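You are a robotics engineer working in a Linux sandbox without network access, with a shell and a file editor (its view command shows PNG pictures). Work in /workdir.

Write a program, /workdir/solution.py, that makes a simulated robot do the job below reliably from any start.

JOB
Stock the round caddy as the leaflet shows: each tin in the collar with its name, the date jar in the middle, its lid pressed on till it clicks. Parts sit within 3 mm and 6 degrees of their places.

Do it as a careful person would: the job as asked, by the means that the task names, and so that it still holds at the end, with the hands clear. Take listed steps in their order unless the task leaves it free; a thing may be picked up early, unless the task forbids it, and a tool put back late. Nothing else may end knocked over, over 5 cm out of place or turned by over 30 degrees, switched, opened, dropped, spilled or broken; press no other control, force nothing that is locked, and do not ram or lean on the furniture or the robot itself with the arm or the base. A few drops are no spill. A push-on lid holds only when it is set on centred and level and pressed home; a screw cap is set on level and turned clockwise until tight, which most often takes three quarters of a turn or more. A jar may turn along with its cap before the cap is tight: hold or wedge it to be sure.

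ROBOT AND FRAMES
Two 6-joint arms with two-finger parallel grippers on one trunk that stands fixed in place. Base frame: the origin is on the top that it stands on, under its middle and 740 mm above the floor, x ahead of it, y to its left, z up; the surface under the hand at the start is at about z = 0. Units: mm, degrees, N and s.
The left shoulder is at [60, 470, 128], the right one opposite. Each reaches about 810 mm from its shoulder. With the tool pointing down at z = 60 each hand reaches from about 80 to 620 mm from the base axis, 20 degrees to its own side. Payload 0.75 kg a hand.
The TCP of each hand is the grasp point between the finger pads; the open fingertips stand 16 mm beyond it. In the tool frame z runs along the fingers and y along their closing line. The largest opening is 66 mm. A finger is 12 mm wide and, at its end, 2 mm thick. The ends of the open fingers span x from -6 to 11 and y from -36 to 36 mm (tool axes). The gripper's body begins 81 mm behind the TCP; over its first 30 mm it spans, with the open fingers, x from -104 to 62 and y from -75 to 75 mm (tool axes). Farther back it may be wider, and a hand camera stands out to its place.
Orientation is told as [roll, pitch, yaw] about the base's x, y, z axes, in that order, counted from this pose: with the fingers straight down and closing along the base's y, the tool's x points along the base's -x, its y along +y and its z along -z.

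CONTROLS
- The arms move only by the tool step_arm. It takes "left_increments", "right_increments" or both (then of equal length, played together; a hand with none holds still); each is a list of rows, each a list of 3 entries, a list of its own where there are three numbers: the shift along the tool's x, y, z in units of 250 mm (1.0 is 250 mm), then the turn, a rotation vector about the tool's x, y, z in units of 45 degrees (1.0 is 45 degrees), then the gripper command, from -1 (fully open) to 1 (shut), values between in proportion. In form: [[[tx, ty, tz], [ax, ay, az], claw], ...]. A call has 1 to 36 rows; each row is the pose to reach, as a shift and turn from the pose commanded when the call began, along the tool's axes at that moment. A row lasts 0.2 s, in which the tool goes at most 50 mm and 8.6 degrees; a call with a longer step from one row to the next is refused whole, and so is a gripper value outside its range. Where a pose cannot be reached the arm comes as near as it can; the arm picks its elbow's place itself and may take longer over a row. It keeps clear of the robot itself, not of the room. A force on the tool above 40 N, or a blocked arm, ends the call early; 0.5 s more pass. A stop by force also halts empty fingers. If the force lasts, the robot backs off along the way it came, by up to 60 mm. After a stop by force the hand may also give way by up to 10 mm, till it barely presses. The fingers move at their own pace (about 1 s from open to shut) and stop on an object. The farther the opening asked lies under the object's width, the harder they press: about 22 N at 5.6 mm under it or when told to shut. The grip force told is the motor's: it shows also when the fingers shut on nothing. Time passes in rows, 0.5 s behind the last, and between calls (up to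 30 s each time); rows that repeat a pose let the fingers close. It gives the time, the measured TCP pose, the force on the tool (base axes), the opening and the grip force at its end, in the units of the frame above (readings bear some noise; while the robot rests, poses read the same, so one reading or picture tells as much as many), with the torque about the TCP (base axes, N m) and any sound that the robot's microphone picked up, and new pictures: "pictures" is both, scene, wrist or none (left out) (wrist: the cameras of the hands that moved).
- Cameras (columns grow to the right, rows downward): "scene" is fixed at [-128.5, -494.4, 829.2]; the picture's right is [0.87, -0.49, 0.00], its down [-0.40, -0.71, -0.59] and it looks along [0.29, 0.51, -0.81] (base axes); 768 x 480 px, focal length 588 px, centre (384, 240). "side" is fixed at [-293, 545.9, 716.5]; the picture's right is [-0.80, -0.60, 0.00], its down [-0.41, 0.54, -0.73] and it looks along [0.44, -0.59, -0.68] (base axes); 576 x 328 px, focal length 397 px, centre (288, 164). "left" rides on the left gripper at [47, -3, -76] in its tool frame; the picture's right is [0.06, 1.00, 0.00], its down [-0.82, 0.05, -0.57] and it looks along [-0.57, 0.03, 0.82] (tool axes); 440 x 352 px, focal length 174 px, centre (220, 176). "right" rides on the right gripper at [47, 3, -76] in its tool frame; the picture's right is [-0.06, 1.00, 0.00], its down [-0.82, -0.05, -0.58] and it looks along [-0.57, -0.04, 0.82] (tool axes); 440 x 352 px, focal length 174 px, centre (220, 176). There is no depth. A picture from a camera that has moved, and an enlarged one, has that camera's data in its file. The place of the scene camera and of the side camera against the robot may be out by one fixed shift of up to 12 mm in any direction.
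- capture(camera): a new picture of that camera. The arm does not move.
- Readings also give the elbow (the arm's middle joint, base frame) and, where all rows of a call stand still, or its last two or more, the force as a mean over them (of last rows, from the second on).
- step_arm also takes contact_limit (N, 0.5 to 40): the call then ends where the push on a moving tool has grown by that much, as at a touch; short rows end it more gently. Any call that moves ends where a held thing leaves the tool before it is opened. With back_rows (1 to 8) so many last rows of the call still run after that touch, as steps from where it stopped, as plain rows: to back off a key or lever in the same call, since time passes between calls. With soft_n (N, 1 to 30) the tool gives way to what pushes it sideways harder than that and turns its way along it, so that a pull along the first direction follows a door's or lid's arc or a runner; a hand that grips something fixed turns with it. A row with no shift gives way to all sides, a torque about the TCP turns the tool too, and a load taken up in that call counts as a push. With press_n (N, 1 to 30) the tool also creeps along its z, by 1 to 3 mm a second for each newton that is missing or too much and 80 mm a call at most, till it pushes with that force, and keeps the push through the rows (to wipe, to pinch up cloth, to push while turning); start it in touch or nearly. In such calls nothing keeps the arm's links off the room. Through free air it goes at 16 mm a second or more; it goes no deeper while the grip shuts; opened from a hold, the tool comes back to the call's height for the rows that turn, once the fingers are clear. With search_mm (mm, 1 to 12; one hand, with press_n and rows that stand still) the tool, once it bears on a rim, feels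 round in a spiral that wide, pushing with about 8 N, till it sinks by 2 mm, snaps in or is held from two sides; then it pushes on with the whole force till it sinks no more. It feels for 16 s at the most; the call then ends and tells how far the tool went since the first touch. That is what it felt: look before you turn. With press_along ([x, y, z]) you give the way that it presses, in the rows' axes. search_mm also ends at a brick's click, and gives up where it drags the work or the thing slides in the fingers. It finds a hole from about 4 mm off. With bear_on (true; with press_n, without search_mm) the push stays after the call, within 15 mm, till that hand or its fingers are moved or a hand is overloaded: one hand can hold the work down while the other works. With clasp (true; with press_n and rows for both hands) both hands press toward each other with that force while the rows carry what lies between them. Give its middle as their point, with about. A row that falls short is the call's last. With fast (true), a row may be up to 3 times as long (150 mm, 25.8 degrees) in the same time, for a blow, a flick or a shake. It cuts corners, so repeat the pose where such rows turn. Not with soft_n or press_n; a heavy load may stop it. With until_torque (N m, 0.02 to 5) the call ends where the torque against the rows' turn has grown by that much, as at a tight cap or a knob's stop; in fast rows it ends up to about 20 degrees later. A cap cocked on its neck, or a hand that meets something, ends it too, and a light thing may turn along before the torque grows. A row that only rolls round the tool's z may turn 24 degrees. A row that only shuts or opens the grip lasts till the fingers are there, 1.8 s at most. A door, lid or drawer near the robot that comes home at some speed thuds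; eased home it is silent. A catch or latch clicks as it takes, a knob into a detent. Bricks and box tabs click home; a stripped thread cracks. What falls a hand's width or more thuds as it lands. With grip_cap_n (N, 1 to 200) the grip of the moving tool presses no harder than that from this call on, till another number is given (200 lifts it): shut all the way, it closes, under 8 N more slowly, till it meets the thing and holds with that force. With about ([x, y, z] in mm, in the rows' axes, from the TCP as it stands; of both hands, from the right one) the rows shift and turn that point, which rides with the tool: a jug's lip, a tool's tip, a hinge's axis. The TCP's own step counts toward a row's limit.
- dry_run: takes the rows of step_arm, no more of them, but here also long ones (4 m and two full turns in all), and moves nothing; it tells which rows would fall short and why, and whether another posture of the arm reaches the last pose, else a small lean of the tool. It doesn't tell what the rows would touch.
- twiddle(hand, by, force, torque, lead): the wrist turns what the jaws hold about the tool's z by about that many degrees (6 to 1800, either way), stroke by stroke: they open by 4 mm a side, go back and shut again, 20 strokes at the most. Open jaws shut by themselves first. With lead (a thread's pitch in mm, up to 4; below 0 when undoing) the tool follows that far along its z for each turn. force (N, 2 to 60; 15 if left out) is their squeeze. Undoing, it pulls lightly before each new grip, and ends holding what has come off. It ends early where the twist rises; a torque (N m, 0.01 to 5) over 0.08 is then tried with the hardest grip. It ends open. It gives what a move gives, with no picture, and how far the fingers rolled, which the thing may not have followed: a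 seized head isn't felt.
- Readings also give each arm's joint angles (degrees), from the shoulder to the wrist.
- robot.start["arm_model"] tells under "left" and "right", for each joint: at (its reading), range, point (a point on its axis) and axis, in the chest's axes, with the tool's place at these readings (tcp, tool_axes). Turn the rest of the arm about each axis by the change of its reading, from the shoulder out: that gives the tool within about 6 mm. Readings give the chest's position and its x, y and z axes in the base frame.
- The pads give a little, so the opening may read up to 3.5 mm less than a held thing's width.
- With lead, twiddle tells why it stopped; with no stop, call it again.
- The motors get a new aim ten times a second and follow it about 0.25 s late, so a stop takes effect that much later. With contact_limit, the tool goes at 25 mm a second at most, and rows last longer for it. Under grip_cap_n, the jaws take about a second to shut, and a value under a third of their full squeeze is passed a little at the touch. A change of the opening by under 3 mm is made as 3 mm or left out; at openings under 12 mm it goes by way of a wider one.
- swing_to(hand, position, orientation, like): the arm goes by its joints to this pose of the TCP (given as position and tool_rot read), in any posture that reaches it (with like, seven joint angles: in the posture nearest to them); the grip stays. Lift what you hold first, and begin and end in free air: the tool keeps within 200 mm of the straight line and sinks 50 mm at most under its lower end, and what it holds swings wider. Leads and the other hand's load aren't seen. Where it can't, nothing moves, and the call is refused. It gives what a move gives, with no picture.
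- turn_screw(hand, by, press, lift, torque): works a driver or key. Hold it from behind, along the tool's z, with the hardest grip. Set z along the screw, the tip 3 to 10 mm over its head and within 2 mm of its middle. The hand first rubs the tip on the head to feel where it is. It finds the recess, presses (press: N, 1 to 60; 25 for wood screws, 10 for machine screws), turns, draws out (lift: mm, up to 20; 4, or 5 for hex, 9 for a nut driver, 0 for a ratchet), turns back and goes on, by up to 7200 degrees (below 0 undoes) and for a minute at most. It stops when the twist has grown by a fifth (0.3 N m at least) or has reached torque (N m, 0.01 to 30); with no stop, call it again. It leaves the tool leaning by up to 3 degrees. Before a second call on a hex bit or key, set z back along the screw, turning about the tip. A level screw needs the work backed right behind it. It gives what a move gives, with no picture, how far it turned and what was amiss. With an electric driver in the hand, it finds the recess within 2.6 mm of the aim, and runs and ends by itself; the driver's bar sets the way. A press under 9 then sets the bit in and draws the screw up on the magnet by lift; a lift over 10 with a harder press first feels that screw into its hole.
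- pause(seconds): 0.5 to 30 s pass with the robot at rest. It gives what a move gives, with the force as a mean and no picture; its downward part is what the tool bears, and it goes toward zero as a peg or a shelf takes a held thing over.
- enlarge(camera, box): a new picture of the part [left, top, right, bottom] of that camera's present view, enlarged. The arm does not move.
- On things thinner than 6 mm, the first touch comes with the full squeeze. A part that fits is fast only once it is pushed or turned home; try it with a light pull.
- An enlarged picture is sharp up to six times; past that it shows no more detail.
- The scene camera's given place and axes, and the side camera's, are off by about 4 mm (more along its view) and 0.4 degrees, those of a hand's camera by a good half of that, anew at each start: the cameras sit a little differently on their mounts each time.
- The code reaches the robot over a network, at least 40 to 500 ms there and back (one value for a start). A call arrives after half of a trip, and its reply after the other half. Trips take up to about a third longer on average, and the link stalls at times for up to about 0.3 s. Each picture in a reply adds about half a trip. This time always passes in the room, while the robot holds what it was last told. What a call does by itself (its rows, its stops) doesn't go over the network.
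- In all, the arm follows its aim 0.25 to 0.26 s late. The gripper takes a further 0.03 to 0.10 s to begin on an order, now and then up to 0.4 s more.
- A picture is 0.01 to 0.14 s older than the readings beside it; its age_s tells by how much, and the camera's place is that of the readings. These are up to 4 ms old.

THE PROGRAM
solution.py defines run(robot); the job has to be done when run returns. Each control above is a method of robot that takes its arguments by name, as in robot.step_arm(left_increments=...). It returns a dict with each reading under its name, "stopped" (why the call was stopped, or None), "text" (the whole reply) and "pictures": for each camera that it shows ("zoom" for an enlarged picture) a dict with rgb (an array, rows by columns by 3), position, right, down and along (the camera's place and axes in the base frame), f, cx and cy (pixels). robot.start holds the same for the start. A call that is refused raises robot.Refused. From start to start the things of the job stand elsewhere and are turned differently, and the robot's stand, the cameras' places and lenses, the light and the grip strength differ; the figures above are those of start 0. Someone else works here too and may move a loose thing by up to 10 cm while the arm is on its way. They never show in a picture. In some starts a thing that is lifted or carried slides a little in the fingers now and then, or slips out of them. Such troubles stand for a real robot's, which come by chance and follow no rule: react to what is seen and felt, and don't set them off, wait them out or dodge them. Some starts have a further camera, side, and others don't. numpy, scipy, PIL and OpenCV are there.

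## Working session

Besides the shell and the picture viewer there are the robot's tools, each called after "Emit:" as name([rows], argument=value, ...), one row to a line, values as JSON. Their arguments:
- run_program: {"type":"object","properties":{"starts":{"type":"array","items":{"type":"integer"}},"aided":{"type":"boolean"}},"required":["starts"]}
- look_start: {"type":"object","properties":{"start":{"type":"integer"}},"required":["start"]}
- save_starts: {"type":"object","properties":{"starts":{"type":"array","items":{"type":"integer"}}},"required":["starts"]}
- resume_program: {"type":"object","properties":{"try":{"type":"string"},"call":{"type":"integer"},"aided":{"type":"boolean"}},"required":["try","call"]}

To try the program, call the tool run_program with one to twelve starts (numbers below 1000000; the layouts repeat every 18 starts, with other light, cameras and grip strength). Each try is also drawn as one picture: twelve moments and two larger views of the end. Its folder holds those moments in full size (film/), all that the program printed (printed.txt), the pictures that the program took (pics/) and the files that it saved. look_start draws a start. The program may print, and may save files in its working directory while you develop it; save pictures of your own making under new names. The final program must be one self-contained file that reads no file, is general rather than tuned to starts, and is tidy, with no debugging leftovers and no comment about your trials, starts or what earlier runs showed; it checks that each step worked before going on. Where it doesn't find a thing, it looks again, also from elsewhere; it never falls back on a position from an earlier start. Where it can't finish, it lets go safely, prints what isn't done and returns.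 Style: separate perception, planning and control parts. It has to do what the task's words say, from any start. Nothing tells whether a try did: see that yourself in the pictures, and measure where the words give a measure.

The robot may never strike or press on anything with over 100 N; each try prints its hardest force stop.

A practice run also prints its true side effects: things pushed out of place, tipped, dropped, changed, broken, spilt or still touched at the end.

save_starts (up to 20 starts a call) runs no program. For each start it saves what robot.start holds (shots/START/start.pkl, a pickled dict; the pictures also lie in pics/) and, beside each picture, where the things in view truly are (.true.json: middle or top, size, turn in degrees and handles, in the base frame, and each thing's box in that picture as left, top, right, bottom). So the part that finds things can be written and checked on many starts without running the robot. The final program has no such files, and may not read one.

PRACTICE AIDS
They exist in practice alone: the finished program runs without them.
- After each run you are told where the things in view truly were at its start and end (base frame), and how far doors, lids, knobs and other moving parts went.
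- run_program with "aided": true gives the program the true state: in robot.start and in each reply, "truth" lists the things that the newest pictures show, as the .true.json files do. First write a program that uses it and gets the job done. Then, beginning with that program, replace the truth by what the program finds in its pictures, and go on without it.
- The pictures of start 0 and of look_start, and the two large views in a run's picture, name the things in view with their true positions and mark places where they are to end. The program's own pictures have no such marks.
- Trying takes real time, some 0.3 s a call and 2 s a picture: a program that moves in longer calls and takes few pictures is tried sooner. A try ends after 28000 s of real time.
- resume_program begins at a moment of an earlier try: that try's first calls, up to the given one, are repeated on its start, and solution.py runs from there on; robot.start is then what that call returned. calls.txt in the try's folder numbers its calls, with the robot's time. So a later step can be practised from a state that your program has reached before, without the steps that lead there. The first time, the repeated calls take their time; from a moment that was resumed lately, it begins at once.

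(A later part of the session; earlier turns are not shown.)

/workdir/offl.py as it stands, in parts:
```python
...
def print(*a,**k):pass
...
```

```bash
cd /workdir; cat src/24_parts.py; cat src/22_caddy.py
```

```text
# ======================================================================================
# Perception: the parts
# ======================================================================================

LEAST_AGREEMENT = {TIN_SHAPE: 0.48, JAR_SHAPE: 0.38, LID_SHAPE: 0.38}
# A sighting's mismatch with a name: below the first it is beyond doubt, above the last it is something else.
SURE_MISMATCH, FALLEN_MISMATCH, WORST_MISMATCH = 2.2, 2.8, 4.0


def stances(shape, near=None):
    """Ways to stand with the top where a pose has it: on the table, on a board, or leaning over a board's edge."""
    place = (near or Pose()).to_world(shape.top_rings[0][1] * UP)
    poses = [shape.resting(UP, place, floor) for floor in (0, BOARD_TOP)]
    poses += [shape.resting(np.cos(tilt) * UP + np.sin(tilt) * way, place, 0)
              for tilt, ways in ((14 * DEG, 8), (23 * DEG, 12)) for way in around(ways)]
    return [pose.shifted((place - pose.to_world(shape.top_rings[0][1] * UP)) * [1, 1, 0]) for pose in poses]


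class EdgeSweep:
    """The edges of several views, cast onto level planes; those of real things add up at their height."""
    STEP, PLANE = 2.0, 50.0

    def __init__(self, views, centre, half):
        self.corner = np.array([centre[0] - half[0], centre[1] - half[1]])
        self.size = tuple(int(2 * h / self.STEP) + 1 for h in half)
        self.fields, self.levels = [], {}
        for view in views:
            eye = view.pose.p
            if eye[2] < 150:
                continue
            ticks = np.arange(-1.6, 1.6, self.STEP / (eye[2] - self.PLANE)) * (eye[2] - self.PLANE)
            xs, ys = (eye[k] + ticks[np.abs(eye[k] + ticks - centre[k]) < half[k] + 60] for k in (0, 1))
            if min(len(xs), len(ys)) < 10:
                continue
            points = np.stack([*np.meshgrid(xs, ys), np.full((len(ys), len(xs)), self.PLANE)], -1)
            pixels = view.project(points)
            image = view.sample(view.channels(False), pixels)
            gx, gy = (cv2.Sobel(image, cv2.CV_32F, *d, scale=0.125) for d in ((1, 0), (0, 1)))
            xx, yy, xy = (gx * gx).sum(2), (gy * gy).sum(2), (gx * gy).sum(2)
            weight = cv2.erode(1.0 * view.sample(view.free, pixels), np.ones((3, 3)))
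            weight *= unit(eye - points)[..., 2] ** 3 * min(250 / eye[2], 1)
            field = np.dstack([(xx - yy) / (xx + yy + 12), 2 * xy / (xx + yy + 12), np.ones_like(xx)])
            self.fields.append((eye, np.array([xs[0], ys[0]]), (field * weight[..., None]).astype(np.float32)))

    def level(self, height):
        height = 2 * round(height / 2)
        if height not in self.levels:
            total = np.zeros(self.size[::-1] + (3,), np.float32)
            for eye, corner, field in self.fields:
                scale = (eye[2] - self.PLANE) / (eye[2] - height)
                shift = (eye[:2] + scale * (self.corner - eye[:2]) - corner) / self.STEP
                total += cv2.warpAffine(field, np.c_[scale * np.eye(2), shift], self.size,
                                        flags=cv2.INTER_LINEAR | cv2.WARP_INVERSE_MAP)
            total = cv2.GaussianBlur(total, (0, 0), 0.5)
            self.levels[height] = [np.pad(total[..., k] / (total[..., 2] + 0.25), 30) for k in (0, 1)]
        return self.levels[height]

    def ring_scores(self, shape, pose):
        """How well the shape's top rings meet edges, for the pose shifted to each cell."""
        total, count = np.zeros(self.size[::-1], np.float32), 0
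        for radius, height in shape.top_rings:
            points, tangents = circle_edges(height * UP, radius, 1, int(radius))
            for point, tangent in zip(pose.to_world(points), tangents @ pose.R.T):
                twice = 2 * np.arctan2(tangent[1], tangent[0])
                col, row = np.round(point[:2] / self.STEP).astype(int) + 30
                for image, share in zip(self.level(point[2]), (np.cos(twice), np.sin(twice))):
                    total -= np.float32(share) * image[row:row + self.size[1], col:col + self.size[0]]
                count += 1
        return total / count

    def seeds(self, shape, count):
        """The likeliest poses of the shape with their scores."""
        poses = stances(shape)
        scores = np.array([self.ring_scores(shape, pose) for pose in poses])
        best = scores.max(0)
        return [(float(best[row, col]), poses[scores[:, row, col].argmax()]
                 .shifted(np.r_[self.corner + self.STEP * np.array([col, row]), 0]))
                for row, col in peaks(best, count, 10)]


def best_views(views, point, slack=1):
    """The views that show the point largest and most nearly from above."""
    showing = [view for view in views if (~view.shows(point + 22 * around(6))).sum() <= slack]
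    return sorted(showing, key=lambda view: view.pixel_size(point) / unit(view.pose.p - point)[2])[:4]


def agreement(views, shape, pose, hiders=()):
    """How well the pictures' edges run along the shape's, from about 0 for chance to 1."""
    return scan(views, shape, [pose], np.zeros((1, 3)), 0.6, hiders)[0][0]


def evidence(views, shape, pose, hiders=()):
    """How much speaks for a pose: each edge point in view counts for it if it lies on an edge, else against it."""
    tallies = [edge_votes(view, shape, pose, np.zeros((1, 3)), 0.6, hiders) for view in views]
    return sum(float(votes[0] - 0.45 * seen[0]) for votes, seen, _ in tallies) / (200 * len(views))


def settle(views, shape, poses, doubt_mm, hiders=(), lean_deg=5.0):
    """The best (agreement, pose) that the shape takes on from any of these poses; upright ones are favoured."""
    step = max(1.5, doubt_mm / 6)
    starts = [pose for _, pose in scan(views, shape, poses, level_grid(doubt_mm, step), step, hiders, len(poses))]
    starts = starts[:4] + [pose for pose in starts[4:] if pose.lean < 2 * DEG]
    fits = [refine(views, shape, pose, spread(min(lean_deg, 2 if pose.lean < 2 * DEG else 5), 5, 8, 2.5),
                   (3, 2.5, 2, 1.5, 1.2, 1, 0.8), hiders).pose for pose in starts]
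    return max(((agreement(views, shape, pose, hiders), pose) for pose in fits),
               key=lambda fit: fit[0] + 0.05 * (fit[1].lean < 5 * DEG))


def paints_on(views, shape, pose, hiders=()):
    """The colours that the views show on a part's bands."""
    points, normals, samples = pose.to_world(shape.band_points), shape.band_normals @ pose.R.T, [np.zeros((1, 3))]
    for view in views:
        facing = (unit(view.pose.p - points) * normals).sum(1) > 0.4
        seen = facing & view.shows(points) & ~hidden(hiders, points, view.pose.p, 2.0)
        samples.append(view.paint(view.colours(points[seen])))
    return np.vstack(samples)


def colour_cast(views, spots):
    """The tint that the views give to these spots of the grey table."""
    samples = np.vstack([view.paint(view.colours(spots[view.shows(spots)])) for view in views])
    return np.median(samples, 0) * [1, 1, 0] if len(samples) else np.zeros(3)


def off_colour(paints, name):
    """How far colours lie from this part's, in units of their scatter."""
    paint, scatter = PAINTS[name]
    return np.linalg.norm((paints - paint) / scatter, axis=-1)


def colour_mismatch(paints, name):
    """The same for all that was seen of a part, with room for glare and labels."""
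    return float(np.percentile(off_colour(paints, name), 35))


@dataclass
class Sighting:
    shape: TurnedShape
    pose: Pose
    agreement: float
    paints: np.ndarray = None
    expected: bool = False

    @property
    def middle(self):
        return self.shape.middle(self.pose)

    @property
    def merit(self):
        return self.agreement + 0.1 * self.expected - 0.04 * (self.pose.lean > FALLEN) - 0.06 * (self.pose.axis[2] < -0.5)

    def mismatch(self, name):
        if SHAPES[name] is not self.shape:
            return np.inf
        return 4 * (0.8 - self.merit) + colour_mismatch(self.paints, name)

    def is_surely(self, name):
        return self.agreement > LEAST_AGREEMENT[self.shape] + 0.1 and self.mismatch(name) < SURE_MISMATCH


def sight(views, shape, poses, doubt_mm, hiders=(), lean_deg=5.0, least=None):
    """The shape near one of these poses, if the views show it there."""
    views = best_views(views, shape.middle(poses[0]))
    if not views:
        return None
    agreed, pose = settle(views, shape, poses, doubt_mm, hiders, lean_deg)
    views = best_views(views, shape.middle(pose))
    if agreed < (least or LEAST_AGREEMENT[shape]) or not views:
        return None
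    return Sighting(shape, pose, agreed, paints_on(views, shape, pose, hiders))


def stood_up(shape, pose):
    """What is seen to lean by only a few degrees stands flat."""
    return pose.turned(swing(pose.axis, UP), about=shape.top(pose)) if pose.lean < 6 * DEG else pose


def sits_at(shape, pose, seat):
    """Whether a part is down in its seat; one on the rim would stand higher or lean."""
    miss = shape.top(pose) - shape.top(seat)
    return norm(miss[:2]) < 4.5 and abs(miss[2]) < 4.5 and pose.lean < 5 * DEG


def turned_over(shape, pose):
    return pose @ Pose(rot_y(np.pi), shape.height * UP)


def sight_again(view, name, pose, doubt_mm, hiders):
    """A part near the pose that was noted for it, though it may turn out to lie the other way round."""
    def merit(found):
        top_in_view = max(found.pose.axis @ unit(view.pose.p - found.middle), 0)
        return evidence([view], shape, found.pose, hiders) + 0.032 * top_in_view

    shape, fallen = SHAPES[name], pose.lean > FALLEN
    poses = [pose, turned_over(shape, pose)] if fallen or shape is TIN_SHAPE else [pose]
    lean_deg, least = (3.0, 0.4) if fallen else (1.0, None)
    sightings = [sight([view], shape, [start], doubt_mm, hiders, lean_deg, least) for start in poses]
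    found = max(filter(None, sightings), key=merit, default=None)
    return found if found and (found.pose.lean > FALLEN or found.mismatch(name) < WORST_MISMATCH) else None


def tumbled(shape, middle, steps):
    """The shape about its middle, with its axis pointing every way in which it can be taken up."""
    tilts = [tilt for tilt in np.linspace(0, np.pi, steps + 1) if tilt <= shape.most_tilt]
    axes = [np.cos(tilt) * UP + np.sin(tilt) * way for tilt in tilts
            for way in around(max(round(2 * steps * np.sin(tilt)), 1))]
    return [Pose(swing(UP, axis), middle - 0.5 * shape.height * axis) for axis in axes]


def painted_share(views, name, points):
    """How much of what the views show round each point has this part's colour."""
    total, seen = 0.0, 0
    for view in views:
        like = np.exp(-0.5 * (off_colour(view.paint(view.rgb), name) / 1.8) ** 2)
        like = cv2.GaussianBlur(like, (0, 0), 14 / view.pixel_size(points.mean(0)))
        total, seen = total + view.sample(like, view.project(points)) * view.shows(points), seen + view.shows(points)
    return total / np.maximum(seen, 1)


def sight_standing(views, centre, half, names, taken, expected):
    """Sightings of what may be the named parts, standing in a region and away from the taken solids."""
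    def promise(score, pose):
        paints = paints_on(best_views(views, shape.middle(pose)), shape, pose)
        return score - 0.05 * min(colour_mismatch(paints, name) for name in names if SHAPES[name] is shape)

    sweep, sightings = EdgeSweep(views, centre, half), []
    for name, pose in expected.items():
        inside = (np.abs(pose.p - centre)[:2] < half).all()
        found = inside and sight(views, SHAPES[name], [pose] + stances(SHAPES[name], pose), 6)
        if found:
            sightings.append(replace(found, expected=True))
    for shape, count in ((TIN_SHAPE, 12), (JAR_SHAPE, 4), (LID_SHAPE, 4)):
        if any(SHAPES[name] is shape for name in names):
            sure = [solid for found in sightings if found.merit > 0.62 for solid in found.shape.solids(found.pose)]
            seeds = [(score, pose) for score, pose in sweep.seeds(shape, 120)
                     if score > 0.28 and nearest(taken + sure, shape.middle(pose)) > 14]
            seeds.sort(key=lambda seed: -promise(*seed))
            sightings += filter(None, (sight(views, shape, stances(shape, pose), 8) for _, pose in seeds[:count]))
    return sightings


def fallen_seeds(views, name, place, caddy, taken):
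    """Rough (score, pose) pairs for a part that lies in any way near a place, on the table or on the caddy."""
    shape, cells = SHAPES[name], box_points((-48, 48, 25), (-48, 48, 25), (0, 70, 8))
    middle = np.r_[place, 0.5 * shape.height]
    views = best_views(views, middle, slack=5)
    if not views:
        return []
    on_caddy = np.linalg.norm((middle + cells - caddy.p)[:, :2], axis=1) < PLATE_RADIUS
    likely = np.where(on_caddy, np.isin(cells[:, 2], (20, 30, 40, 70)), cells[:, 2] <= BOARD_TOP)
    likely &= (nearest(taken, middle + cells) > 0.35 * shape.height) & (painted_share(views, name, middle + cells) > 0.1)
    return scan(views, shape, tumbled(shape, middle, 8), cells[likely], 3.0, keep=30, stride=2) if likely.any() else []


def sight_fallen(views, name, centre, half, caddy, taken):
    """Sightings of a part that has come to rest in any way in a region."""
    tiles = itertools.product(*(np.arange(50 - h, h, 100) for h in half))
    seeds = [seed for tile in tiles for seed in fallen_seeds(views, name, centre[:2] + tile, caddy, taken)]
    shape, sightings, places = SHAPES[name], [], []
    for _, pose in sorted(seeds, key=lambda seed: -seed[0]):
        place = shape.middle(pose)
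        near = best_views(views, place)
        if near and len(places) < 8 and all(norm(place - other) > 22 for other in places):
            places.append(place)
            hiders = [solid for solid in taken if isinstance(solid, Cylinder) and solid.distance(place) < 50]
            starts = scan(near, shape, tumbled(shape, place, 16), level_grid(12, 2.4, np.arange(-6, 7, 3)), 1.8,
                          hiders, keep=8, stride=2)
            sightings += [sight(views, shape, [start], 2, hiders, least=0.42) for _, start in starts]
    return [found for found in filter(None, sightings)
            if found.mismatch(name) < FALLEN_MISMATCH and is_possible(views, found, caddy, taken)]


def is_possible(views, found, caddy, taken):
    """Whether a sighted part is sunk into nothing solid, and is mostly in plain view."""
    skin, views = found.pose.to_world(found.shape.skin), best_views(views, found.middle)
    gaps = nearest(taken + [Cylinder(caddy, PLATE_RADIUS, -100, PLATE_TOP)], skin)
    cylinders = [solid for solid in taken if isinstance(solid, Cylinder)]
    covered = min(hidden(cylinders, skin, view.pose.p).mean() for view in views)
    return gaps.min() > -7 and skin[:, 2].min() > -7 and covered < 0.5


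def name_parts(sightings, names, expected):
    """Gives each name the sighting that suits it, if any; a part is likeliest where it is expected."""
    apart = []
    for found in sorted(sightings, key=lambda found: -found.merit):
        if all(norm(found.middle - other.middle) > 40 for other in apart):
            apart.append(found)
    costs = np.full((len(apart), len(names)), WORST_MISMATCH)
    for (row, found), (col, name) in itertools.product(enumerate(apart), enumerate(names)):
        away = norm(found.pose.p - expected[name].p) if name in expected else 50
        costs[row, col] = min(found.mismatch(name) - 1.0 * (away < 15) + 1.0 * (away > 130), WORST_MISMATCH)
    return {names[col]: apart[row] for row, col in zip(*linear_sum_assignment(costs)) if costs[row, col] < WORST_MISMATCH}


def find_leaflet(views, caddy):
    """The leaflet stands behind the caddy, facing the robot."""
    poses = [Pose(rot_z(yaw * DEG), caddy.p + [190, 0, 0]) for yaw in range(-8, 9, 2)]
    shifts = level_grid(130, 5.0)
    score, pose = scan(views, Leaflet(), poses, shifts[np.abs(shifts[:, 0]) < 60], 3.0, stride=2)[0]
    return Leaflet(pose) if score > 0.3 else None


def find_in_hand(view, shape, holds, down):
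    """How the shape sits in the fingers, in the tool's frame.

    It likeliest sits as in one of the earlier holds or has slid from there along 'down'; a turn about
    the pads has to show the more clearly the larger it is.
    """
    def fitted(poses, shifts, turn_deg, shift_mm):
        loose = np.array([0.3 * DEG, turn_deg * DEG, 0.3 * DEG, shift_mm, 1, 0.7 * shift_mm])
        return [refine([view], shape, pose, loose, (2, 1.5, 1.2, 1, 0.8))
                for _, pose in scan([view], shape, poses, shifts, 1.0, keep=8)]

    def strangeness(pose, hold):
        shift = hold.to_world(shape.grip_height * UP) - pose.to_world(shape.grip_height * UP)
        turn = angle_between(pose.axis, hold.axis) / DEG
        return 0.012 * min(turn, 2) + 0.002 * turn + 0.004 * norm(np.cross(shift, down)) + 0.001 * norm(shift)

    def merit(fit):
        sharpness = (fit.support - 0.55) * fit.count / 200
        return evidence([view], shape, fit.pose) + sharpness - min(strangeness(fit.pose, hold) for hold in holds)

    turns = [holds[-1].turned(rot_y(angle * DEG), about=np.zeros(3)) for angle in range(-33, 34, 3)]
    fits = (fitted(holds, np.outer(np.arange(-8, 17), unit(down * [1, 0, 1])), 0.3, 1.2)
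            + fitted(turns, level_grid(15, 1.2)[:, [0, 2, 1]], 1.5, 4.0))
    best = max(fits, key=merit)
    return Sighting(shape, best.pose, agreement([view], shape, best.pose))


def bare_table(views, solids):
    """Spots where the views show nothing but the grey table top, with no board near."""
    step, grey, other = 5.0, 0.0, 0.0
    for view in views:
        points, rgb, seen = top_view(view, WORK_CENTRE, WORK_HALF, step)
        seen &= unit(view.pose.p - points)[..., 2] > 0.6
        r, g, b = cv2.split(rgb * view.gain + 10)
        plain = (r < 1.25 * b) & (g > 45)
        grey, other = grey + (seen & plain), other + (seen & ~plain)
    disc = cv2.getStructuringElement(cv2.MORPH_ELLIPSE, (17, 17))
    bare = cv2.erode((grey > other).astype(np.uint8), disc)[::2, ::2] > 0
    spots = points[::2, ::2][bare]
    return spots[(spots[:, 0] > 30) & (nearest(solids, spots) > 30)]

# ======================================================================================
# Perception: the caddy
# ======================================================================================

CADDY_SUPPORT = 0.42
WORK_CENTRE, WORK_HALF = np.array([300.0, 40.0, 0.0]), 600.0


def track_caddy(view, shape, guess, doubt_mm, doubt_deg, yaws_deg):
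    """Fits the caddy near a guess. doubt_deg is how far the camera may be turned from where it is told."""
    leans = (-doubt_deg, 0, doubt_deg) if doubt_deg else (0,)
    poses = [guess.turned(rot_vec(np.array([a, b, yaw]) * DEG))
             for a in leans for b in leans for yaw in yaws_deg]
    step = float(np.clip(doubt_mm / 8, 1.5, 3.5))
    heights = (-3 * doubt_deg, 0, 3 * doubt_deg) if doubt_deg else (0,)
    starts = scan([view], shape, poses, level_grid(doubt_mm, step, heights), 0.7 * step,
                  keep=4, stride=5 if len(poses) > 20 else 3)
    loose = spread(2 + doubt_deg, 5, 10, 4 + 3 * doubt_deg)
    fits = [refine([view], shape, pose, loose, (5, 4, 3, 2.5, 2, 1.5, 1.2)) for _, pose in starts]
    best = refine([view], shape, max(fits, key=lambda fit: fit.support).pose, loose, (4, 3, 2, 1.5, 1.2))
    return best if best.support > CADDY_SUPPORT and best.count > 110 else None


def brown_discs(view, count):
    """Places where the view shows a disc of brown wood of the plate's size."""
    step = 6.0
    points, rgb, seen = top_view(view, WORK_CENTRE + PLATE_TOP * UP, WORK_HALF, step)
    r, g, b = cv2.split(rgb + 4)
    brown = np.clip((r / g - 1.2) / 0.15, -1, 1) * (g > 0.9 * b) * seen
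    ticks = np.arange(-30, 31) * step
    radius = np.hypot(*np.meshgrid(ticks, ticks))
    kernel = 1.0 * (radius < PLATE_RADIUS) - 1.3 * ((radius > PLATE_RADIUS + 5) & (radius < PLATE_RADIUS + 40))
    match = cv2.filter2D((brown + 0.3 * seen).astype(np.float32), -1, kernel, borderType=cv2.BORDER_CONSTANT)
    return [points[at] * [1, 1, 0] for at in peaks(match, count, 8)]


def face_red_dot(view, pose):
    """Turns the pose by eighths till the red dot is where it belongs; None if the dot is not seen."""
    turns = [pose @ Pose(rot_z(k * 45 * DEG)) for k in range(8)]
    redness = []
    for turn in turns:
        spot, wood = (turn.to_world(RED_DOT + offsets) for offsets in
                      (3 * around(6), np.array([[14, 0, 0], [17, 0, 0], [9, 7, 0], [9, -7, 0]])))
        if not view.shows(spot).all():
            redness.append(0.0)
            continue
        (r, g, b), (wr, wg, wb) = (np.median(view.colours(p), 0) + 5 for p in (spot, wood))
        redness.append(min((r - 2 * g + b) / r - (wr - 2 * wg + wb) / wr, 1.0) * (r > 1.3 * g) * (r > 0.9 * wr))
    second, first = np.argsort(redness)[-2:]
    return turns[first] if redness[first] > 0.17 and redness[first] > redness[second] + 0.12 else None


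def find_caddy(view, doubt_deg=0.0):
    """Seeks the caddy in the whole view; its turn is found only up to an eighth."""
    for centre in brown_discs(view, 3):
        fit = track_caddy(view, CaddyShape(), Pose(p=centre), 35, doubt_deg, np.arange(0, 45, 3))
        if fit:
            return fit
    return None
```

```bash
cd /workdir; cat src/20_view.py src/30_kin.py; cat dev_drop.py dev_e.py dev_f.py; cat ed.py
```

```text
# ======================================================================================
# Perception: pictures and edge fitting
# ======================================================================================

def camera_pose(picture):
    u, _, v = np.linalg.svd(np.stack([picture["right"], picture["down"], picture["along"]], 1))
    return Pose(u @ v, picture["position"])


def paint_of(rgb):
    """Colours as logarithms of red to green, green to blue and brightness."""
    r, g, b = np.moveaxis(np.log(rgb + 10), -1, 0)
    return np.stack([r - g, g - b, (r + g + b) / 3], -1)


class View:
    """A picture, where it was taken from, its camera's colour cast, and which of its pixels the fingers cover."""

    def __init__(self, picture, pose=None, cast=0.0):
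        self.rgb = np.ascontiguousarray(picture["rgb"], np.uint8)
        self.pose = camera_pose(picture) if pose is None else pose
        self.gain, self.cast = 140 / max(np.percentile(self.rgb[::4, ::4], 75), 40), cast
        self.focal = float(picture["f"])
        self.centre = np.array([picture["cx"], picture["cy"]]) - 0.5
        self.free = np.zeros(self.rgb.shape[:2], np.uint8)
        self.free[3:-3, 3:-3] = 1

    def cover(self, points):
        """Marks the outline of these points as not showing the room."""
        ahead = self.pose.to_local(points)[:, 2] > 3
        outline = cv2.convexHull(np.round(self.project(points[ahead])).astype(np.int32))
        cv2.fillConvexPoly(self.free, outline, 0)
        cv2.polylines(self.free, [outline], True, 0, max(2, int(0.05 * self.focal)))

    def project(self, points):
        local = self.pose.to_local(points)
        return self.centre + self.focal * local[..., :2] / np.maximum(local[..., 2:], 1.0)

    def pixel_size(self, point):
        return max(self.pose.to_local(point)[2], 1.0) / self.focal

    @staticmethod
    def sample(image, pixels):
        """Interpolated values of an image at an array of pixels; zero outside it."""
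        shape, count = pixels.shape[:-1], pixels[..., 0].size
        flat = np.zeros((count // 1024 * 1024 + 1024, 2), np.float32)
        flat[:count] = np.clip(pixels.reshape(-1, 2), -1e4, 1e4)
        values = cv2.remap(image, flat.reshape(-1, 1024, 2), None, cv2.INTER_LINEAR)
        return values.reshape((-1,) + image.shape[2:])[:count].reshape(shape + image.shape[2:])

    def shows(self, points):
        return self.sample(self.free, self.project(points)) > 0

    def colours(self, points):
        return self.sample(self.rgb, self.project(points)).astype(np.float32)

    def paint(self, rgb):
        return paint_of(rgb * self.gain) - self.cast

    @lru_cache(maxsize=8)
    def channels(self, signed):
        """What edges are sought in: how unlike wood a pixel is, or its brightness and hue."""
        r, g, b = cv2.split(cv2.GaussianBlur(self.rgb.astype(np.float32), (0, 0), 0.6) * np.float32(self.gain))
        if signed:
            return np.dstack([b - 0.55 * r, 0 * r])
        total = r + g + b + 60
        return np.dstack([100 * np.log(total), 500 * (r - g) / total, 350 * (g - b) / total])

    @lru_cache(maxsize=20)
    def edge_field(self, signed, blur):
        """Edge directions as a vector field of at most unit length; unsigned ones at twice their angle."""
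        image = self.channels(signed)
        if signed or blur > 1:
            image = cv2.GaussianBlur(image, (0, 0), blur / 2)
        gx, gy = (cv2.Sobel(image, cv2.CV_32F, *d, scale=0.125) for d in ((1, 0), (0, 1)))
        xx, yy, xy = (gx * gx).sum(2), (gy * gy).sum(2), (gx * gy).sum(2)
        if signed:
            vectors = np.dstack([gx[..., 0], gy[..., 0]]) / np.sqrt(xx + yy + 9)[..., None]
        else:
            vectors = np.dstack([xx - yy, 2 * xy]) / (xx + yy + 6)[..., None]
        return cv2.GaussianBlur(vectors * self.free[..., None], (0, 0), blur * 0.7)

    def edge_points(self, shape, pose, hiders=(), cropped=True):
        """The shape's edge points that can be seen from here: in space, as pixels, and their normals."""
        points, tangents = shape.edges(pose.to_local(self.pose.p))
        points, tangents = pose.to_world(points), tangents @ pose.R.T
        seen = ~hidden(hiders, points, self.pose.p, 1.5)
        if cropped:
            seen &= self.shows(points)
        points, tangents = points[seen], tangents[seen]
        pixels = self.project(points)
        along = unit(self.project(points + 0.1 * tangents) - pixels)
        return points, pixels, np.stack([-along[:, 1], along[:, 0]], 1)


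def edge_votes(view, shape, pose, shifts, blur_mm, hiders=(), stride=1):
    """For each shift of the pose: the summed agreement of edges with the shape's, and how many were in view."""
    points, _, normals = view.edge_points(shape, pose, hiders, cropped=False)
    points, normals = points[::stride], normals[::stride]
    if not shape.signed:
        normals = np.stack([normals[:, 0] ** 2 - normals[:, 1] ** 2, 2 * normals[:, 0] * normals[:, 1]], 1)
    local = (view.pose.to_local(points).astype(np.float32)[None]
             + (shifts @ view.pose.R).astype(np.float32)[:, None])
    pixels = local[..., :2] * (view.focal / np.maximum(local[..., 2:], 1)) + view.centre.astype(np.float32)
    vectors = view.edge_field(shape.signed, float(np.clip(round(2 * blur_mm / view.pixel_size(pose.p)) / 2, 0.5, 5)))
    votes = view.sample(vectors, pixels).reshape(len(shifts), -1) @ normals.ravel().astype(np.float32)
    return votes, view.sample(view.free, pixels).sum(1), len(points)


def scan(views, shape, poses, shifts, blur_mm, hiders=(), keep=1, stride=1):
    """Tries each pose at each shift; gives the best (score, pose) pairs, one for a pose at most."""
    found = []
    for pose in poses:
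        parts = [edge_votes(view, shape, pose, shifts, blur_mm, hiders, stride) for view in views]
        votes, seen = sum(p[0] for p in parts), sum(p[1] for p in parts)
        scores = votes / (seen + 0.25 * max(p[2] for p in parts) + 1)
        best = int(np.argmax(scores))
        found.append((float(scores[best]), pose.shifted(shifts[best])))
    return sorted(found, key=lambda item: -item[0])[:keep]


def nearest_edges(view, signed, pixels, normals, reach):
    """How far along each normal the likeliest edge lies (pixels), and its strength."""
    steps = np.linspace(-reach, reach, 25)
    half = max(0.6, reach / 8)
    probes = pixels[:, None] + steps[None, :, None] * normals[:, None]
    image, across = view.channels(signed), half * normals[:, None]
    slope = (view.sample(image, probes + across) - view.sample(image, probes - across)) / (2 * half)
    slope = slope[..., 0] if signed else np.linalg.norm(slope, axis=2)
    slope *= view.sample(view.free, probes)
    peak = (slope[:, 1:-1] >= slope[:, :-2]) & (slope[:, 1:-1] > slope[:, 2:])
    merit = peak * np.sqrt(np.maximum(slope[:, 1:-1], 0)) * np.exp(-1.2 * (steps[1:-1] / reach) ** 2)
    rows, best = np.arange(len(pixels)), merit.argmax(1) + 1
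    before, top, after = (slope[rows, best + k] for k in (-1, 0, 1))
    vertex = np.clip(0.5 * (before - after) / np.minimum(before - 2 * top + after, -1e-6), -0.5, 0.5)
    return steps[best] + vertex * (steps[1] - steps[0]), np.where(merit.max(1) > 0, top, 0)


@dataclass
class Fit:
    pose: Pose
    support: float          # share of the visible edge points that lie on an edge
    count: int              # number of edge points in view
    covariance: np.ndarray  # of turn and shift about the pose's origin


def refine(views, shape, pose, spread, reaches_mm, hiders=(), anchor=None):
    """Draws the shape onto the nearest edges; spread is how far (turn, shift) it may leave the anchor."""
    anchor = anchor or pose
    prior = np.diag(1 / np.asarray(spread, float) ** 2)
    hessian, support, count = prior, 0.0, 0
    for reach_mm in reaches_mm:
        rows, gaps, weights, scales = [np.zeros((0, 6))], [np.zeros(0)], [np.zeros(0)], [np.zeros(0)]
        for view in views:
            points, pixels, normals = view.edge_points(shape, pose, hiders)
            if len(points) < 4:
                continue
            reach = max(reach_mm / view.pixel_size(pose.p), 1.6)
            gap, strength = nearest_edges(view, shape.signed, pixels, normals, reach)
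            local = view.pose.to_local(points)
            slant = -(normals * local[:, :2]).sum(1) / local[:, 2]
            pull = (np.c_[normals, slant] * view.focal / local[:, 2:]) @ view.pose.R.T
            rows.append(np.c_[np.cross(points - pose.p, pull), pull])
            gaps.append(gap)
            weights.append(strength ** 2 / (strength ** 2 + 6))
            scales.append(np.full(len(gap), max(0.3 * reach, 0.5)))
        rows, gaps, weights, scales = map(np.concatenate, (rows, gaps, weights, scales))
        step, count = np.zeros(6), len(gaps)
        for _ in range(4):
            trust = weights / (1 + ((gaps - rows @ step) / scales) ** 2)
            hessian = rows.T @ (rows * trust[:, None]) + prior
            step = np.linalg.solve(hessian, rows.T @ (gaps * trust) - prior @ pose.minus(anchor))
        support = float((weights * np.exp(-0.5 * ((gaps - rows @ step) / (1.2 * scales)) ** 2)).sum() / max(count, 1))
        pose = pose.turned(rot_vec(step[:3])).shifted(step[3:])
    return Fit(pose, support, count, np.linalg.inv(hessian))


def spread(tilt_deg, spin_deg, level_mm, height_mm):
    return np.array([tilt_deg * DEG, tilt_deg * DEG, spin_deg * DEG, level_mm, level_mm, height_mm])


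def top_view(view, centre, half, step):
    """The level plane through the centre as the view shows it: grid points, their colours, which are seen."""
    ticks = np.arange(-half, half + step / 2, step)
    points = np.asarray(centre, float) + np.stack([*np.meshgrid(ticks, ticks), np.zeros((len(ticks),) * 2)], -1)
    return points, view.colours(points), view.shows(points)


def peaks(image, count, apart):
    """Rows and columns of the highest local maxima."""
    rows, cols = np.nonzero(image >= cv2.dilate(image, np.ones((2 * apart + 1,) * 2, np.uint8)))
    order = np.argsort(-image[rows, cols])[:count]
    return list(zip(rows[order], cols[order]))


# ======================================================================================
# Planning: the arms' kinematics and their calibration
# ======================================================================================

def told_pose(reply, side):
    turn = Rotation.from_euler("xyz", reply[side + "_tool_rot"], degrees=True).as_matrix()
    return Pose(turn @ TOOL_DOWN, reply[side + "_position"])


class Chain:
    """One arm: waist, shoulder, elbow and a wrist whose three axes meet."""

    def __init__(self, start, side):
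        model = start["arm_model"][side]
        points, joints = np.array(model["point"], float), [0, 1, 3, 4, 5, 6]
        self.shoulder = np.array(start["chest position"], float) + points[1]
        self.upper, self.fore = norm(points[3] - points[1]), norm(points[5] - points[3])
        self.hand = norm(np.array(model["tcp"]) - points[5])
        out = np.cross(model["axis"][1], UP)
        self.crook = np.arctan2((points[3] - points[1]) @ out, (points[3] - points[1])[2]) - model["at"][1] * DEG
        self.low, self.high = np.array(model["range"], float)[joints].T * DEG

    def forward(self, q):
        waist = rot_z(q[0])
        fore = waist @ rot_y(q[1] + q[2])
        tool = fore @ rot_z(q[3]) @ rot_y(q[4]) @ rot_z(q[5])
        elbow = self.shoulder + self.upper * waist @ rot_y(q[1] + self.crook)[:, 2]
        return Pose(tool, elbow + self.fore * fore[:, 2] + self.hand * tool[:, 2])

    def stretch(self, pose):
        """The wrist's distance from the shoulder as a share of the straight arm."""
        return norm(pose.p - self.hand * pose.axis - self.shoulder) / (self.upper + self.fore)

    def inverse(self, pose):
        """Joint angles with the elbow up; a pose that is too far gives the straight arm."""
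        wrist = pose.p - self.hand * pose.axis - self.shoulder
        bend = np.arccos(np.clip((wrist @ wrist - self.upper ** 2 - self.fore ** 2)
                                 / (2 * self.upper * self.fore), -1, 1))
        waist = np.arctan2(wrist[1], wrist[0])
        upper = (np.arctan2(np.hypot(wrist[0], wrist[1]), wrist[2])
                 - np.arctan2(self.fore * np.sin(bend), self.upper + self.fore * np.cos(bend)))
        m = (rot_z(waist) @ rot_y(upper + bend)).T @ pose.R
        return np.array([waist, upper - self.crook, bend + self.crook, np.arctan2(m[1, 2], m[0, 2]),
                         np.arccos(np.clip(m[2, 2], -1, 1)), np.arctan2(m[2, 1], -m[2, 0])])

    def jacobian(self, q):
        """Turn and shift of the tool for each joint."""
        pose = self.forward(q)
        return np.array([self.forward(q + d).minus(pose) for d in 1e-5 * np.eye(6)]).T / 1e-5

    def levers(self, q):
        """How hard gravity bears on each joint, as a share of the most it can."""
        fore = np.sin(q[1] + q[2])
        tool = -self.forward(q).axis @ heading(q[0])
        return np.array([0, 0.55 * np.sin(q[1] + self.crook) + 0.45 * fore - 0.1 * tool,
                         fore - 0.25 * tool, 0, -tool, 0])


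@dataclass
class Shot:
    side: str
    q: np.ndarray
    opening: float
    picture: dict


class Calibration:
    """A Kalman filter for each arm's joint offsets and camera mount, and for the caddy's place.

    Every fit of the caddy in a hand's picture tells where that camera truly is.
    """
    ARM_SPREAD = np.r_[np.array([0.7, 1, 1, 3.5, 3.5, 3.5]) * DEG, [0.25 * DEG] * 3, [2.0] * 3]
    CADDY = slice(24, 27)

    def __init__(self, chains, mounts):
        self.chains, self.mounts = chains, mounts
        self.casts = {side: np.zeros(3) for side in chains}
        self.slots = {side: slice(12 * k, 12 * k + 12) for k, side in enumerate(chains)}
        self.state = np.zeros(27)
        self.covariance = np.diag(np.r_[self.ARM_SPREAD, self.ARM_SPREAD, 1, 1, 1] ** 2)

    def offsets(self, side):
        return self.state[self.slots[side]][:6]

    def mount(self, side, state=None):
        own = (self.state if state is None else state)[self.slots[side]]
        return self.mounts[side].turned(rot_vec(own[6:9])).shifted(own[9:])

    def camera(self, side, q, state=None):
        offsets = (self.state if state is None else state)[self.slots[side]][:6]
        return self.chains[side].forward(q + offsets) @ self.mount(side, state)

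    def view(self, shot, from_tool=False):
        """The shot at its calibrated place, in the base's or the tool's frame, with the fingers masked."""
        tool = self.chains[shot.side].forward(shot.q + self.offsets(shot.side))
        frame = tool.inverse() if from_tool else Pose()
        view = View(shot.picture, frame @ self.camera(shot.side, shot.q), self.casts[shot.side])
        for side in (-1, 1):
            view.cover((frame @ tool).to_world(finger_points(side, shot.opening)))
        return view

    def caddy(self, state=None):
        x, y, yaw = (self.state if state is None else state)[self.CADDY]
        return Pose(rot_z(yaw), (x, y, 0))

    def reset_caddy(self, pose):
        self.state[self.CADDY] = pose.p[0], pose.p[1], pose.yaw
        self.covariance[self.CADDY, :] = self.covariance[:, self.CADDY] = 0
        self.loosen_caddy(25, 8 * DEG)

    def turn_caddy(self, angle):
        self.state[self.CADDY] += 0, 0, angle

    def loosen_caddy(self, shift, turn):
        self.covariance[self.CADDY, self.CADDY] += np.diag([shift, shift, turn]) ** 2

    def update(self, misfit, noise):
        state, nudges = self.state.copy(), 1e-5 * np.eye(len(self.state))
        for _ in range(3):
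            error = misfit(state)
            slopes = np.array([misfit(state + nudge) - error for nudge in nudges]).T / 1e-5
            gain = self.covariance @ slopes.T @ np.linalg.inv(slopes @ self.covariance @ slopes.T + noise)
            state = self.state - gain @ (error + slopes @ (self.state - state))
        self.state, self.covariance = state, self.covariance - gain @ slopes @ self.covariance

    def learn(self, shot, camera, fit):
        """Takes in a fit of the caddy that was made with the camera believed at 'camera'."""
        seen = camera.inverse() @ fit.pose
        self.update(lambda state: (self.camera(shot.side, shot.q, state) @ seen).minus(self.caddy(state)),
                    3 * fit.covariance + np.diag(spread(0.15, 0.15, 0.5, 0.5) ** 2))

    def learn_fingers(self, shots):
        """Takes in where one hand's shots show the middle between its fingers."""
        side, mount = shots[0].side, self.mount(shots[0].side)
        fit = refine([View(shot.picture, mount) for shot in shots], FingerGap(shots[0].opening), Pose(),
                     np.r_[[1 * DEG] * 3, 2, 3, 2], (5, 3, 2, 1.2, 0.8))
        if fit.support > 0.5:
            seen = mount.to_local(fit.pose.p)
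            self.update(lambda state: self.mount(side, state).to_world(seen)[1:2], np.eye(1) * 0.25 ** 2)


def arm_frame(chain, pose):
    """A tool pose as its arm sees it: bearing, radius, height, lean (two numbers) and spin."""
    offset = pose.p - chain.shoulder
    bearing = np.arctan2(offset[1], offset[0])
    turn = rot_z(-bearing) @ pose.R
    lean = swing(-UP, turn[:, 2])
    spin = TOOL_DOWN @ lean.T @ turn
    return np.r_[bearing, np.hypot(offset[0], offset[1]), pose.p[2], vec_of(lean)[:2],
                 np.arctan2(spin[1, 0], spin[0, 0])]


def from_arm_frame(chain, values):
    bearing, radius, height, lean_x, lean_y, spin = values
    return Pose(rot_z(bearing) @ rot_vec([lean_x, lean_y, 0]) @ TOOL_DOWN @ rot_z(spin),
                chain.shoulder * [1, 1, 0] + radius * heading(bearing) + height * UP)


# dev: drops parts on purpose, to collect pictures of fallen parts
DROP={};RNG=[None]
_travel=Rig.travel
def _travel2(rig,goal):
    load,arm=rig.load,rig.arm
    mode=load and DROP.pop(load.name,None)
    if not mode:return _travel(rig,goal)
    rng=RNG[0]
    body=np.vstack([hand_points(arm.opening),load.hold.to_world(load.shape.skin)])
    path=plan_route(arm.chain,rig.room.solids(),arm.pose,goal,body,True)
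    k=int(len(path)*(rng.uniform(0.55,0.85) if 'late' in mode else rng.uniform(0.2,0.65)))
    arm.follow(path[:k]);rest=path[k:k+5]
    if 'tilt' in mode:
        out=unit((arm.pose.p-arm.chain.shoulder)*[1,1,0]);ax=rot_z(rng.uniform(-1.4,1.4))@np.cross(out,UP)
        arm.move_straight(arm.pose.shifted(rng.uniform(25,50)*UP),10)
        arm.move_straight(arm.pose.turned(swing(arm.pose.axis,rot_vec(ax*rng.uniform(45,58)*DEG)@-UP)),10,free=False)
        arm.set_opening(66)
    else:
        arm.claw=-1.0;arm.follow(rest,free=False)
    print('DROPPED',load.name,mode,arm.pose.p)
    arm.move_straight(backed(arm.pose,35).shifted(25*UP),10,free=False);arm.set_opening(0)
    raise Trouble('dev drop')
Rig.travel=_travel2
def truth_pose(job,name):
    x=TRUE.get(name+' tin') or TRUE[name];c=TRUE['round caddy']
    return np.array(x['centre'])+(job.room.caddy.p-c['centre'])*[1,1,0],x['tilt']
_search=Scout.search
def _search2(sc,name):
    try:_search(sc,name)
    finally:
        m,t=truth_pose(JOB[0],name);p=sc.room.parts.get(name)
        snapshot(JOB[0],'searched')
        print('SEARCHED',name,'shot',len(SHOTS)-1,'true',m,t,'found',p and (SHAPES[name].middle(p)-m,round(tilt(p))))
Scout.search=_search2
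def setup(robot,modes,names=LEAFLET_ORDER[2:]):
    RNG[0]=rng=np.random.default_rng(int(abs(robot.start['left_position'][0]*1000+robot.start['right_position'][1]*77)))
    for n in names:DROP[n]=modes[rng.integers(len(modes))]
def main(robot):
    setup(robot,['x'],[]);rng=RNG[0]
    for k in rng.choice(8,3,replace=False):DROP[LEAFLET_ORDER[2+k]]=['tilt','tilt','tilt late'][rng.integers(3)]
    job=Job(robot);Job.TRIES=8;job.persist(job.survey)
    for n in LEAFLET_ORDER:
        try:job.stock(n)
        except Trouble as t:
            print('GAVE UP',n,t)
            try:job.persist(job.withdraw)
            except Trouble as t:print('STUCK',t);break
    job.persist(job.withdraw);print('END pending',job.pending)
run=logged(main)
MODES={(343.8,84.1):'jar',(324.9,141.1):'lid',(356.1,220.2):'both',(341.7,93.8):'caddy',(371.7,193.4):'caddy',(335.9,114.0):'caddy',(344.4,83.0):'blind',(339.3,101.1):'blind'}
def main(robot):
    setup(robot,['x'],[]);rng=RNG[0];mode=MODES.get(tuple(robot.start['left_position'][:2]),'tins');print('MODE',mode)
    if mode=='tins':
        for k in rng.choice(8,3,replace=False):DROP[LEAFLET_ORDER[2+k]]=['tilt','tilt','tilt late'][rng.integers(3)]
    if mode=='jar':DROP[JAR]='tilt';DROP[LID]='x late'
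    if mode=='lid':DROP[LID]='tilt';DROP[JAR]='x late'
    if mode=='both':DROP[LID]='tilt late';DROP[JAR]='x'
    if mode=='blind':
        _f=find_caddy;globals()['find_caddy']=lambda view,doubt=0:_f(view,doubt) if doubt else None
    job=Job(robot);Job.TRIES=10
    if mode=='caddy':
        when={LEAFLET_ORDER[k]:w for k,w in zip(rng.choice(10,3,replace=False),('pick_up','seat_load','pick_up'))}
        def hook(w):
            f=getattr(job,w)
            def g(*a):
                if when.get(HELD[0])==w:
                    del when[HELD[0]];d=np.r_[rng.uniform(25,90)*heading(rng.uniform(0,7))[:2],rng.uniform(-12,12)*DEG]
                    job.rig.calibration.state[24:27]+=d;print('DROPPED caddy belief',d)
                return f(*a)
            setattr(job,w,g)
        hook('pick_up');hook('seat_load')
    job.persist(job.survey)
    for n in LEAFLET_ORDER:
        try:job.stock(n)
        except Trouble as t:
            print('GAVE UP',n,t)
            try:job.persist(job.withdraw)
            except Trouble as t:print('STUCK',t);break
    job.persist(job.scout.inspect);job.persist(job.withdraw);print('END pending',job.pending)
run=logged(main)
def sub(f,a,b):
    s=open(f).read();assert s.count(a)==1,(f,a,s.count(a));open(f,'w').write(s.replace(a,b))
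def between(f,a,b,new):
    s=open(f).read();i=s.index(a);j=s.index(b,i) if b else len(s);open(f,'w').write(s[:i]+new+s[j:])
```

```bash
cd /workdir; ls runs | tail -20; ls pics | head; ls v | tail -30
```

```text
027_start26
027_start29
028_start66
028_start67
028_start68
028_start69
028_start70
028_start71
029_start18
029_start21
029_start24
029_start26
029_start36
029_start37
029_start38
029_start39
029_start40
029_start42
029_start43
029_start44
a.png
b.png
bias.npy
prof.pkl
sheet0.png
sheet1.png
sheet2.png
```

View /workdir/start0/pics/000_scene.png

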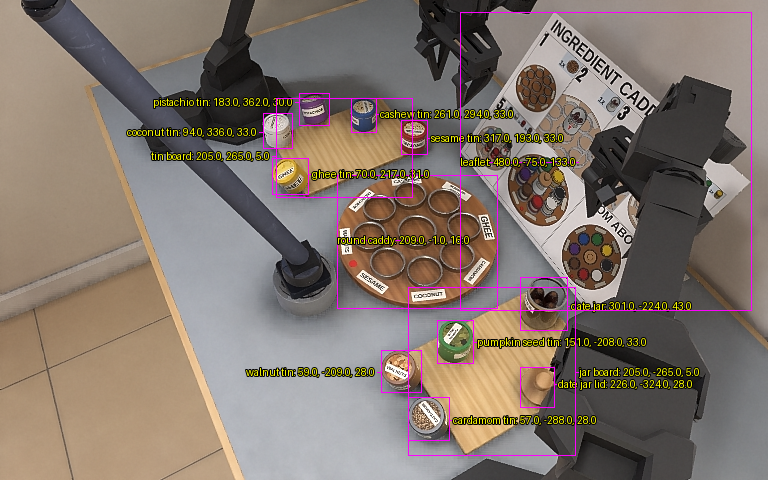

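```bash
cd /workdir; ls runs | head -8; ls runs/001*/pics runs/002*/pics 2>/dev/null | head -50; ls pics
```

```text
002_start6
003_start9
004_start17
005_start3
006_start3
007_start3
008_start18
008_start19
runs/002_start6/pics:
000_left.json
000_left.png
000_right.json
000_right.png
000_scene.json
000_scene.png
000_side.json
000_side.png
004_scene.json
004_scene.png
005_zoom.json
005_zoom.png
006_zoom.json
006_zoom.png
007_zoom.json
007_zoom.png
008_left.json
008_left.png
009_left.json
009_left.png
011_left.json
011_left.png
012_zoom.json
012_zoom.png
013_left.json
013_left.png
014_left.json
014_left.png
```

```bash
cd /workdir; python3 -c "
from PIL import Image
ims=[Image.open(f'runs/002_start6/pics/{n}.png') for n in ('005_zoom','006_zoom','007_zoom','012_zoom')]
print([i.size for i in ims])
W=max(i.size[0] for i in ims);H=max(i.size[1] for i in ims)
m=Image.new('RGB',(2*W,2*H))
for k,i in enumerate(ims):m.paste(i,((k%2)*W,(k//2)*H))
m.save('v/leaf_m.png')"
```

```text
[(768, 480), (768, 480), (768, 480), (440, 352)]
```

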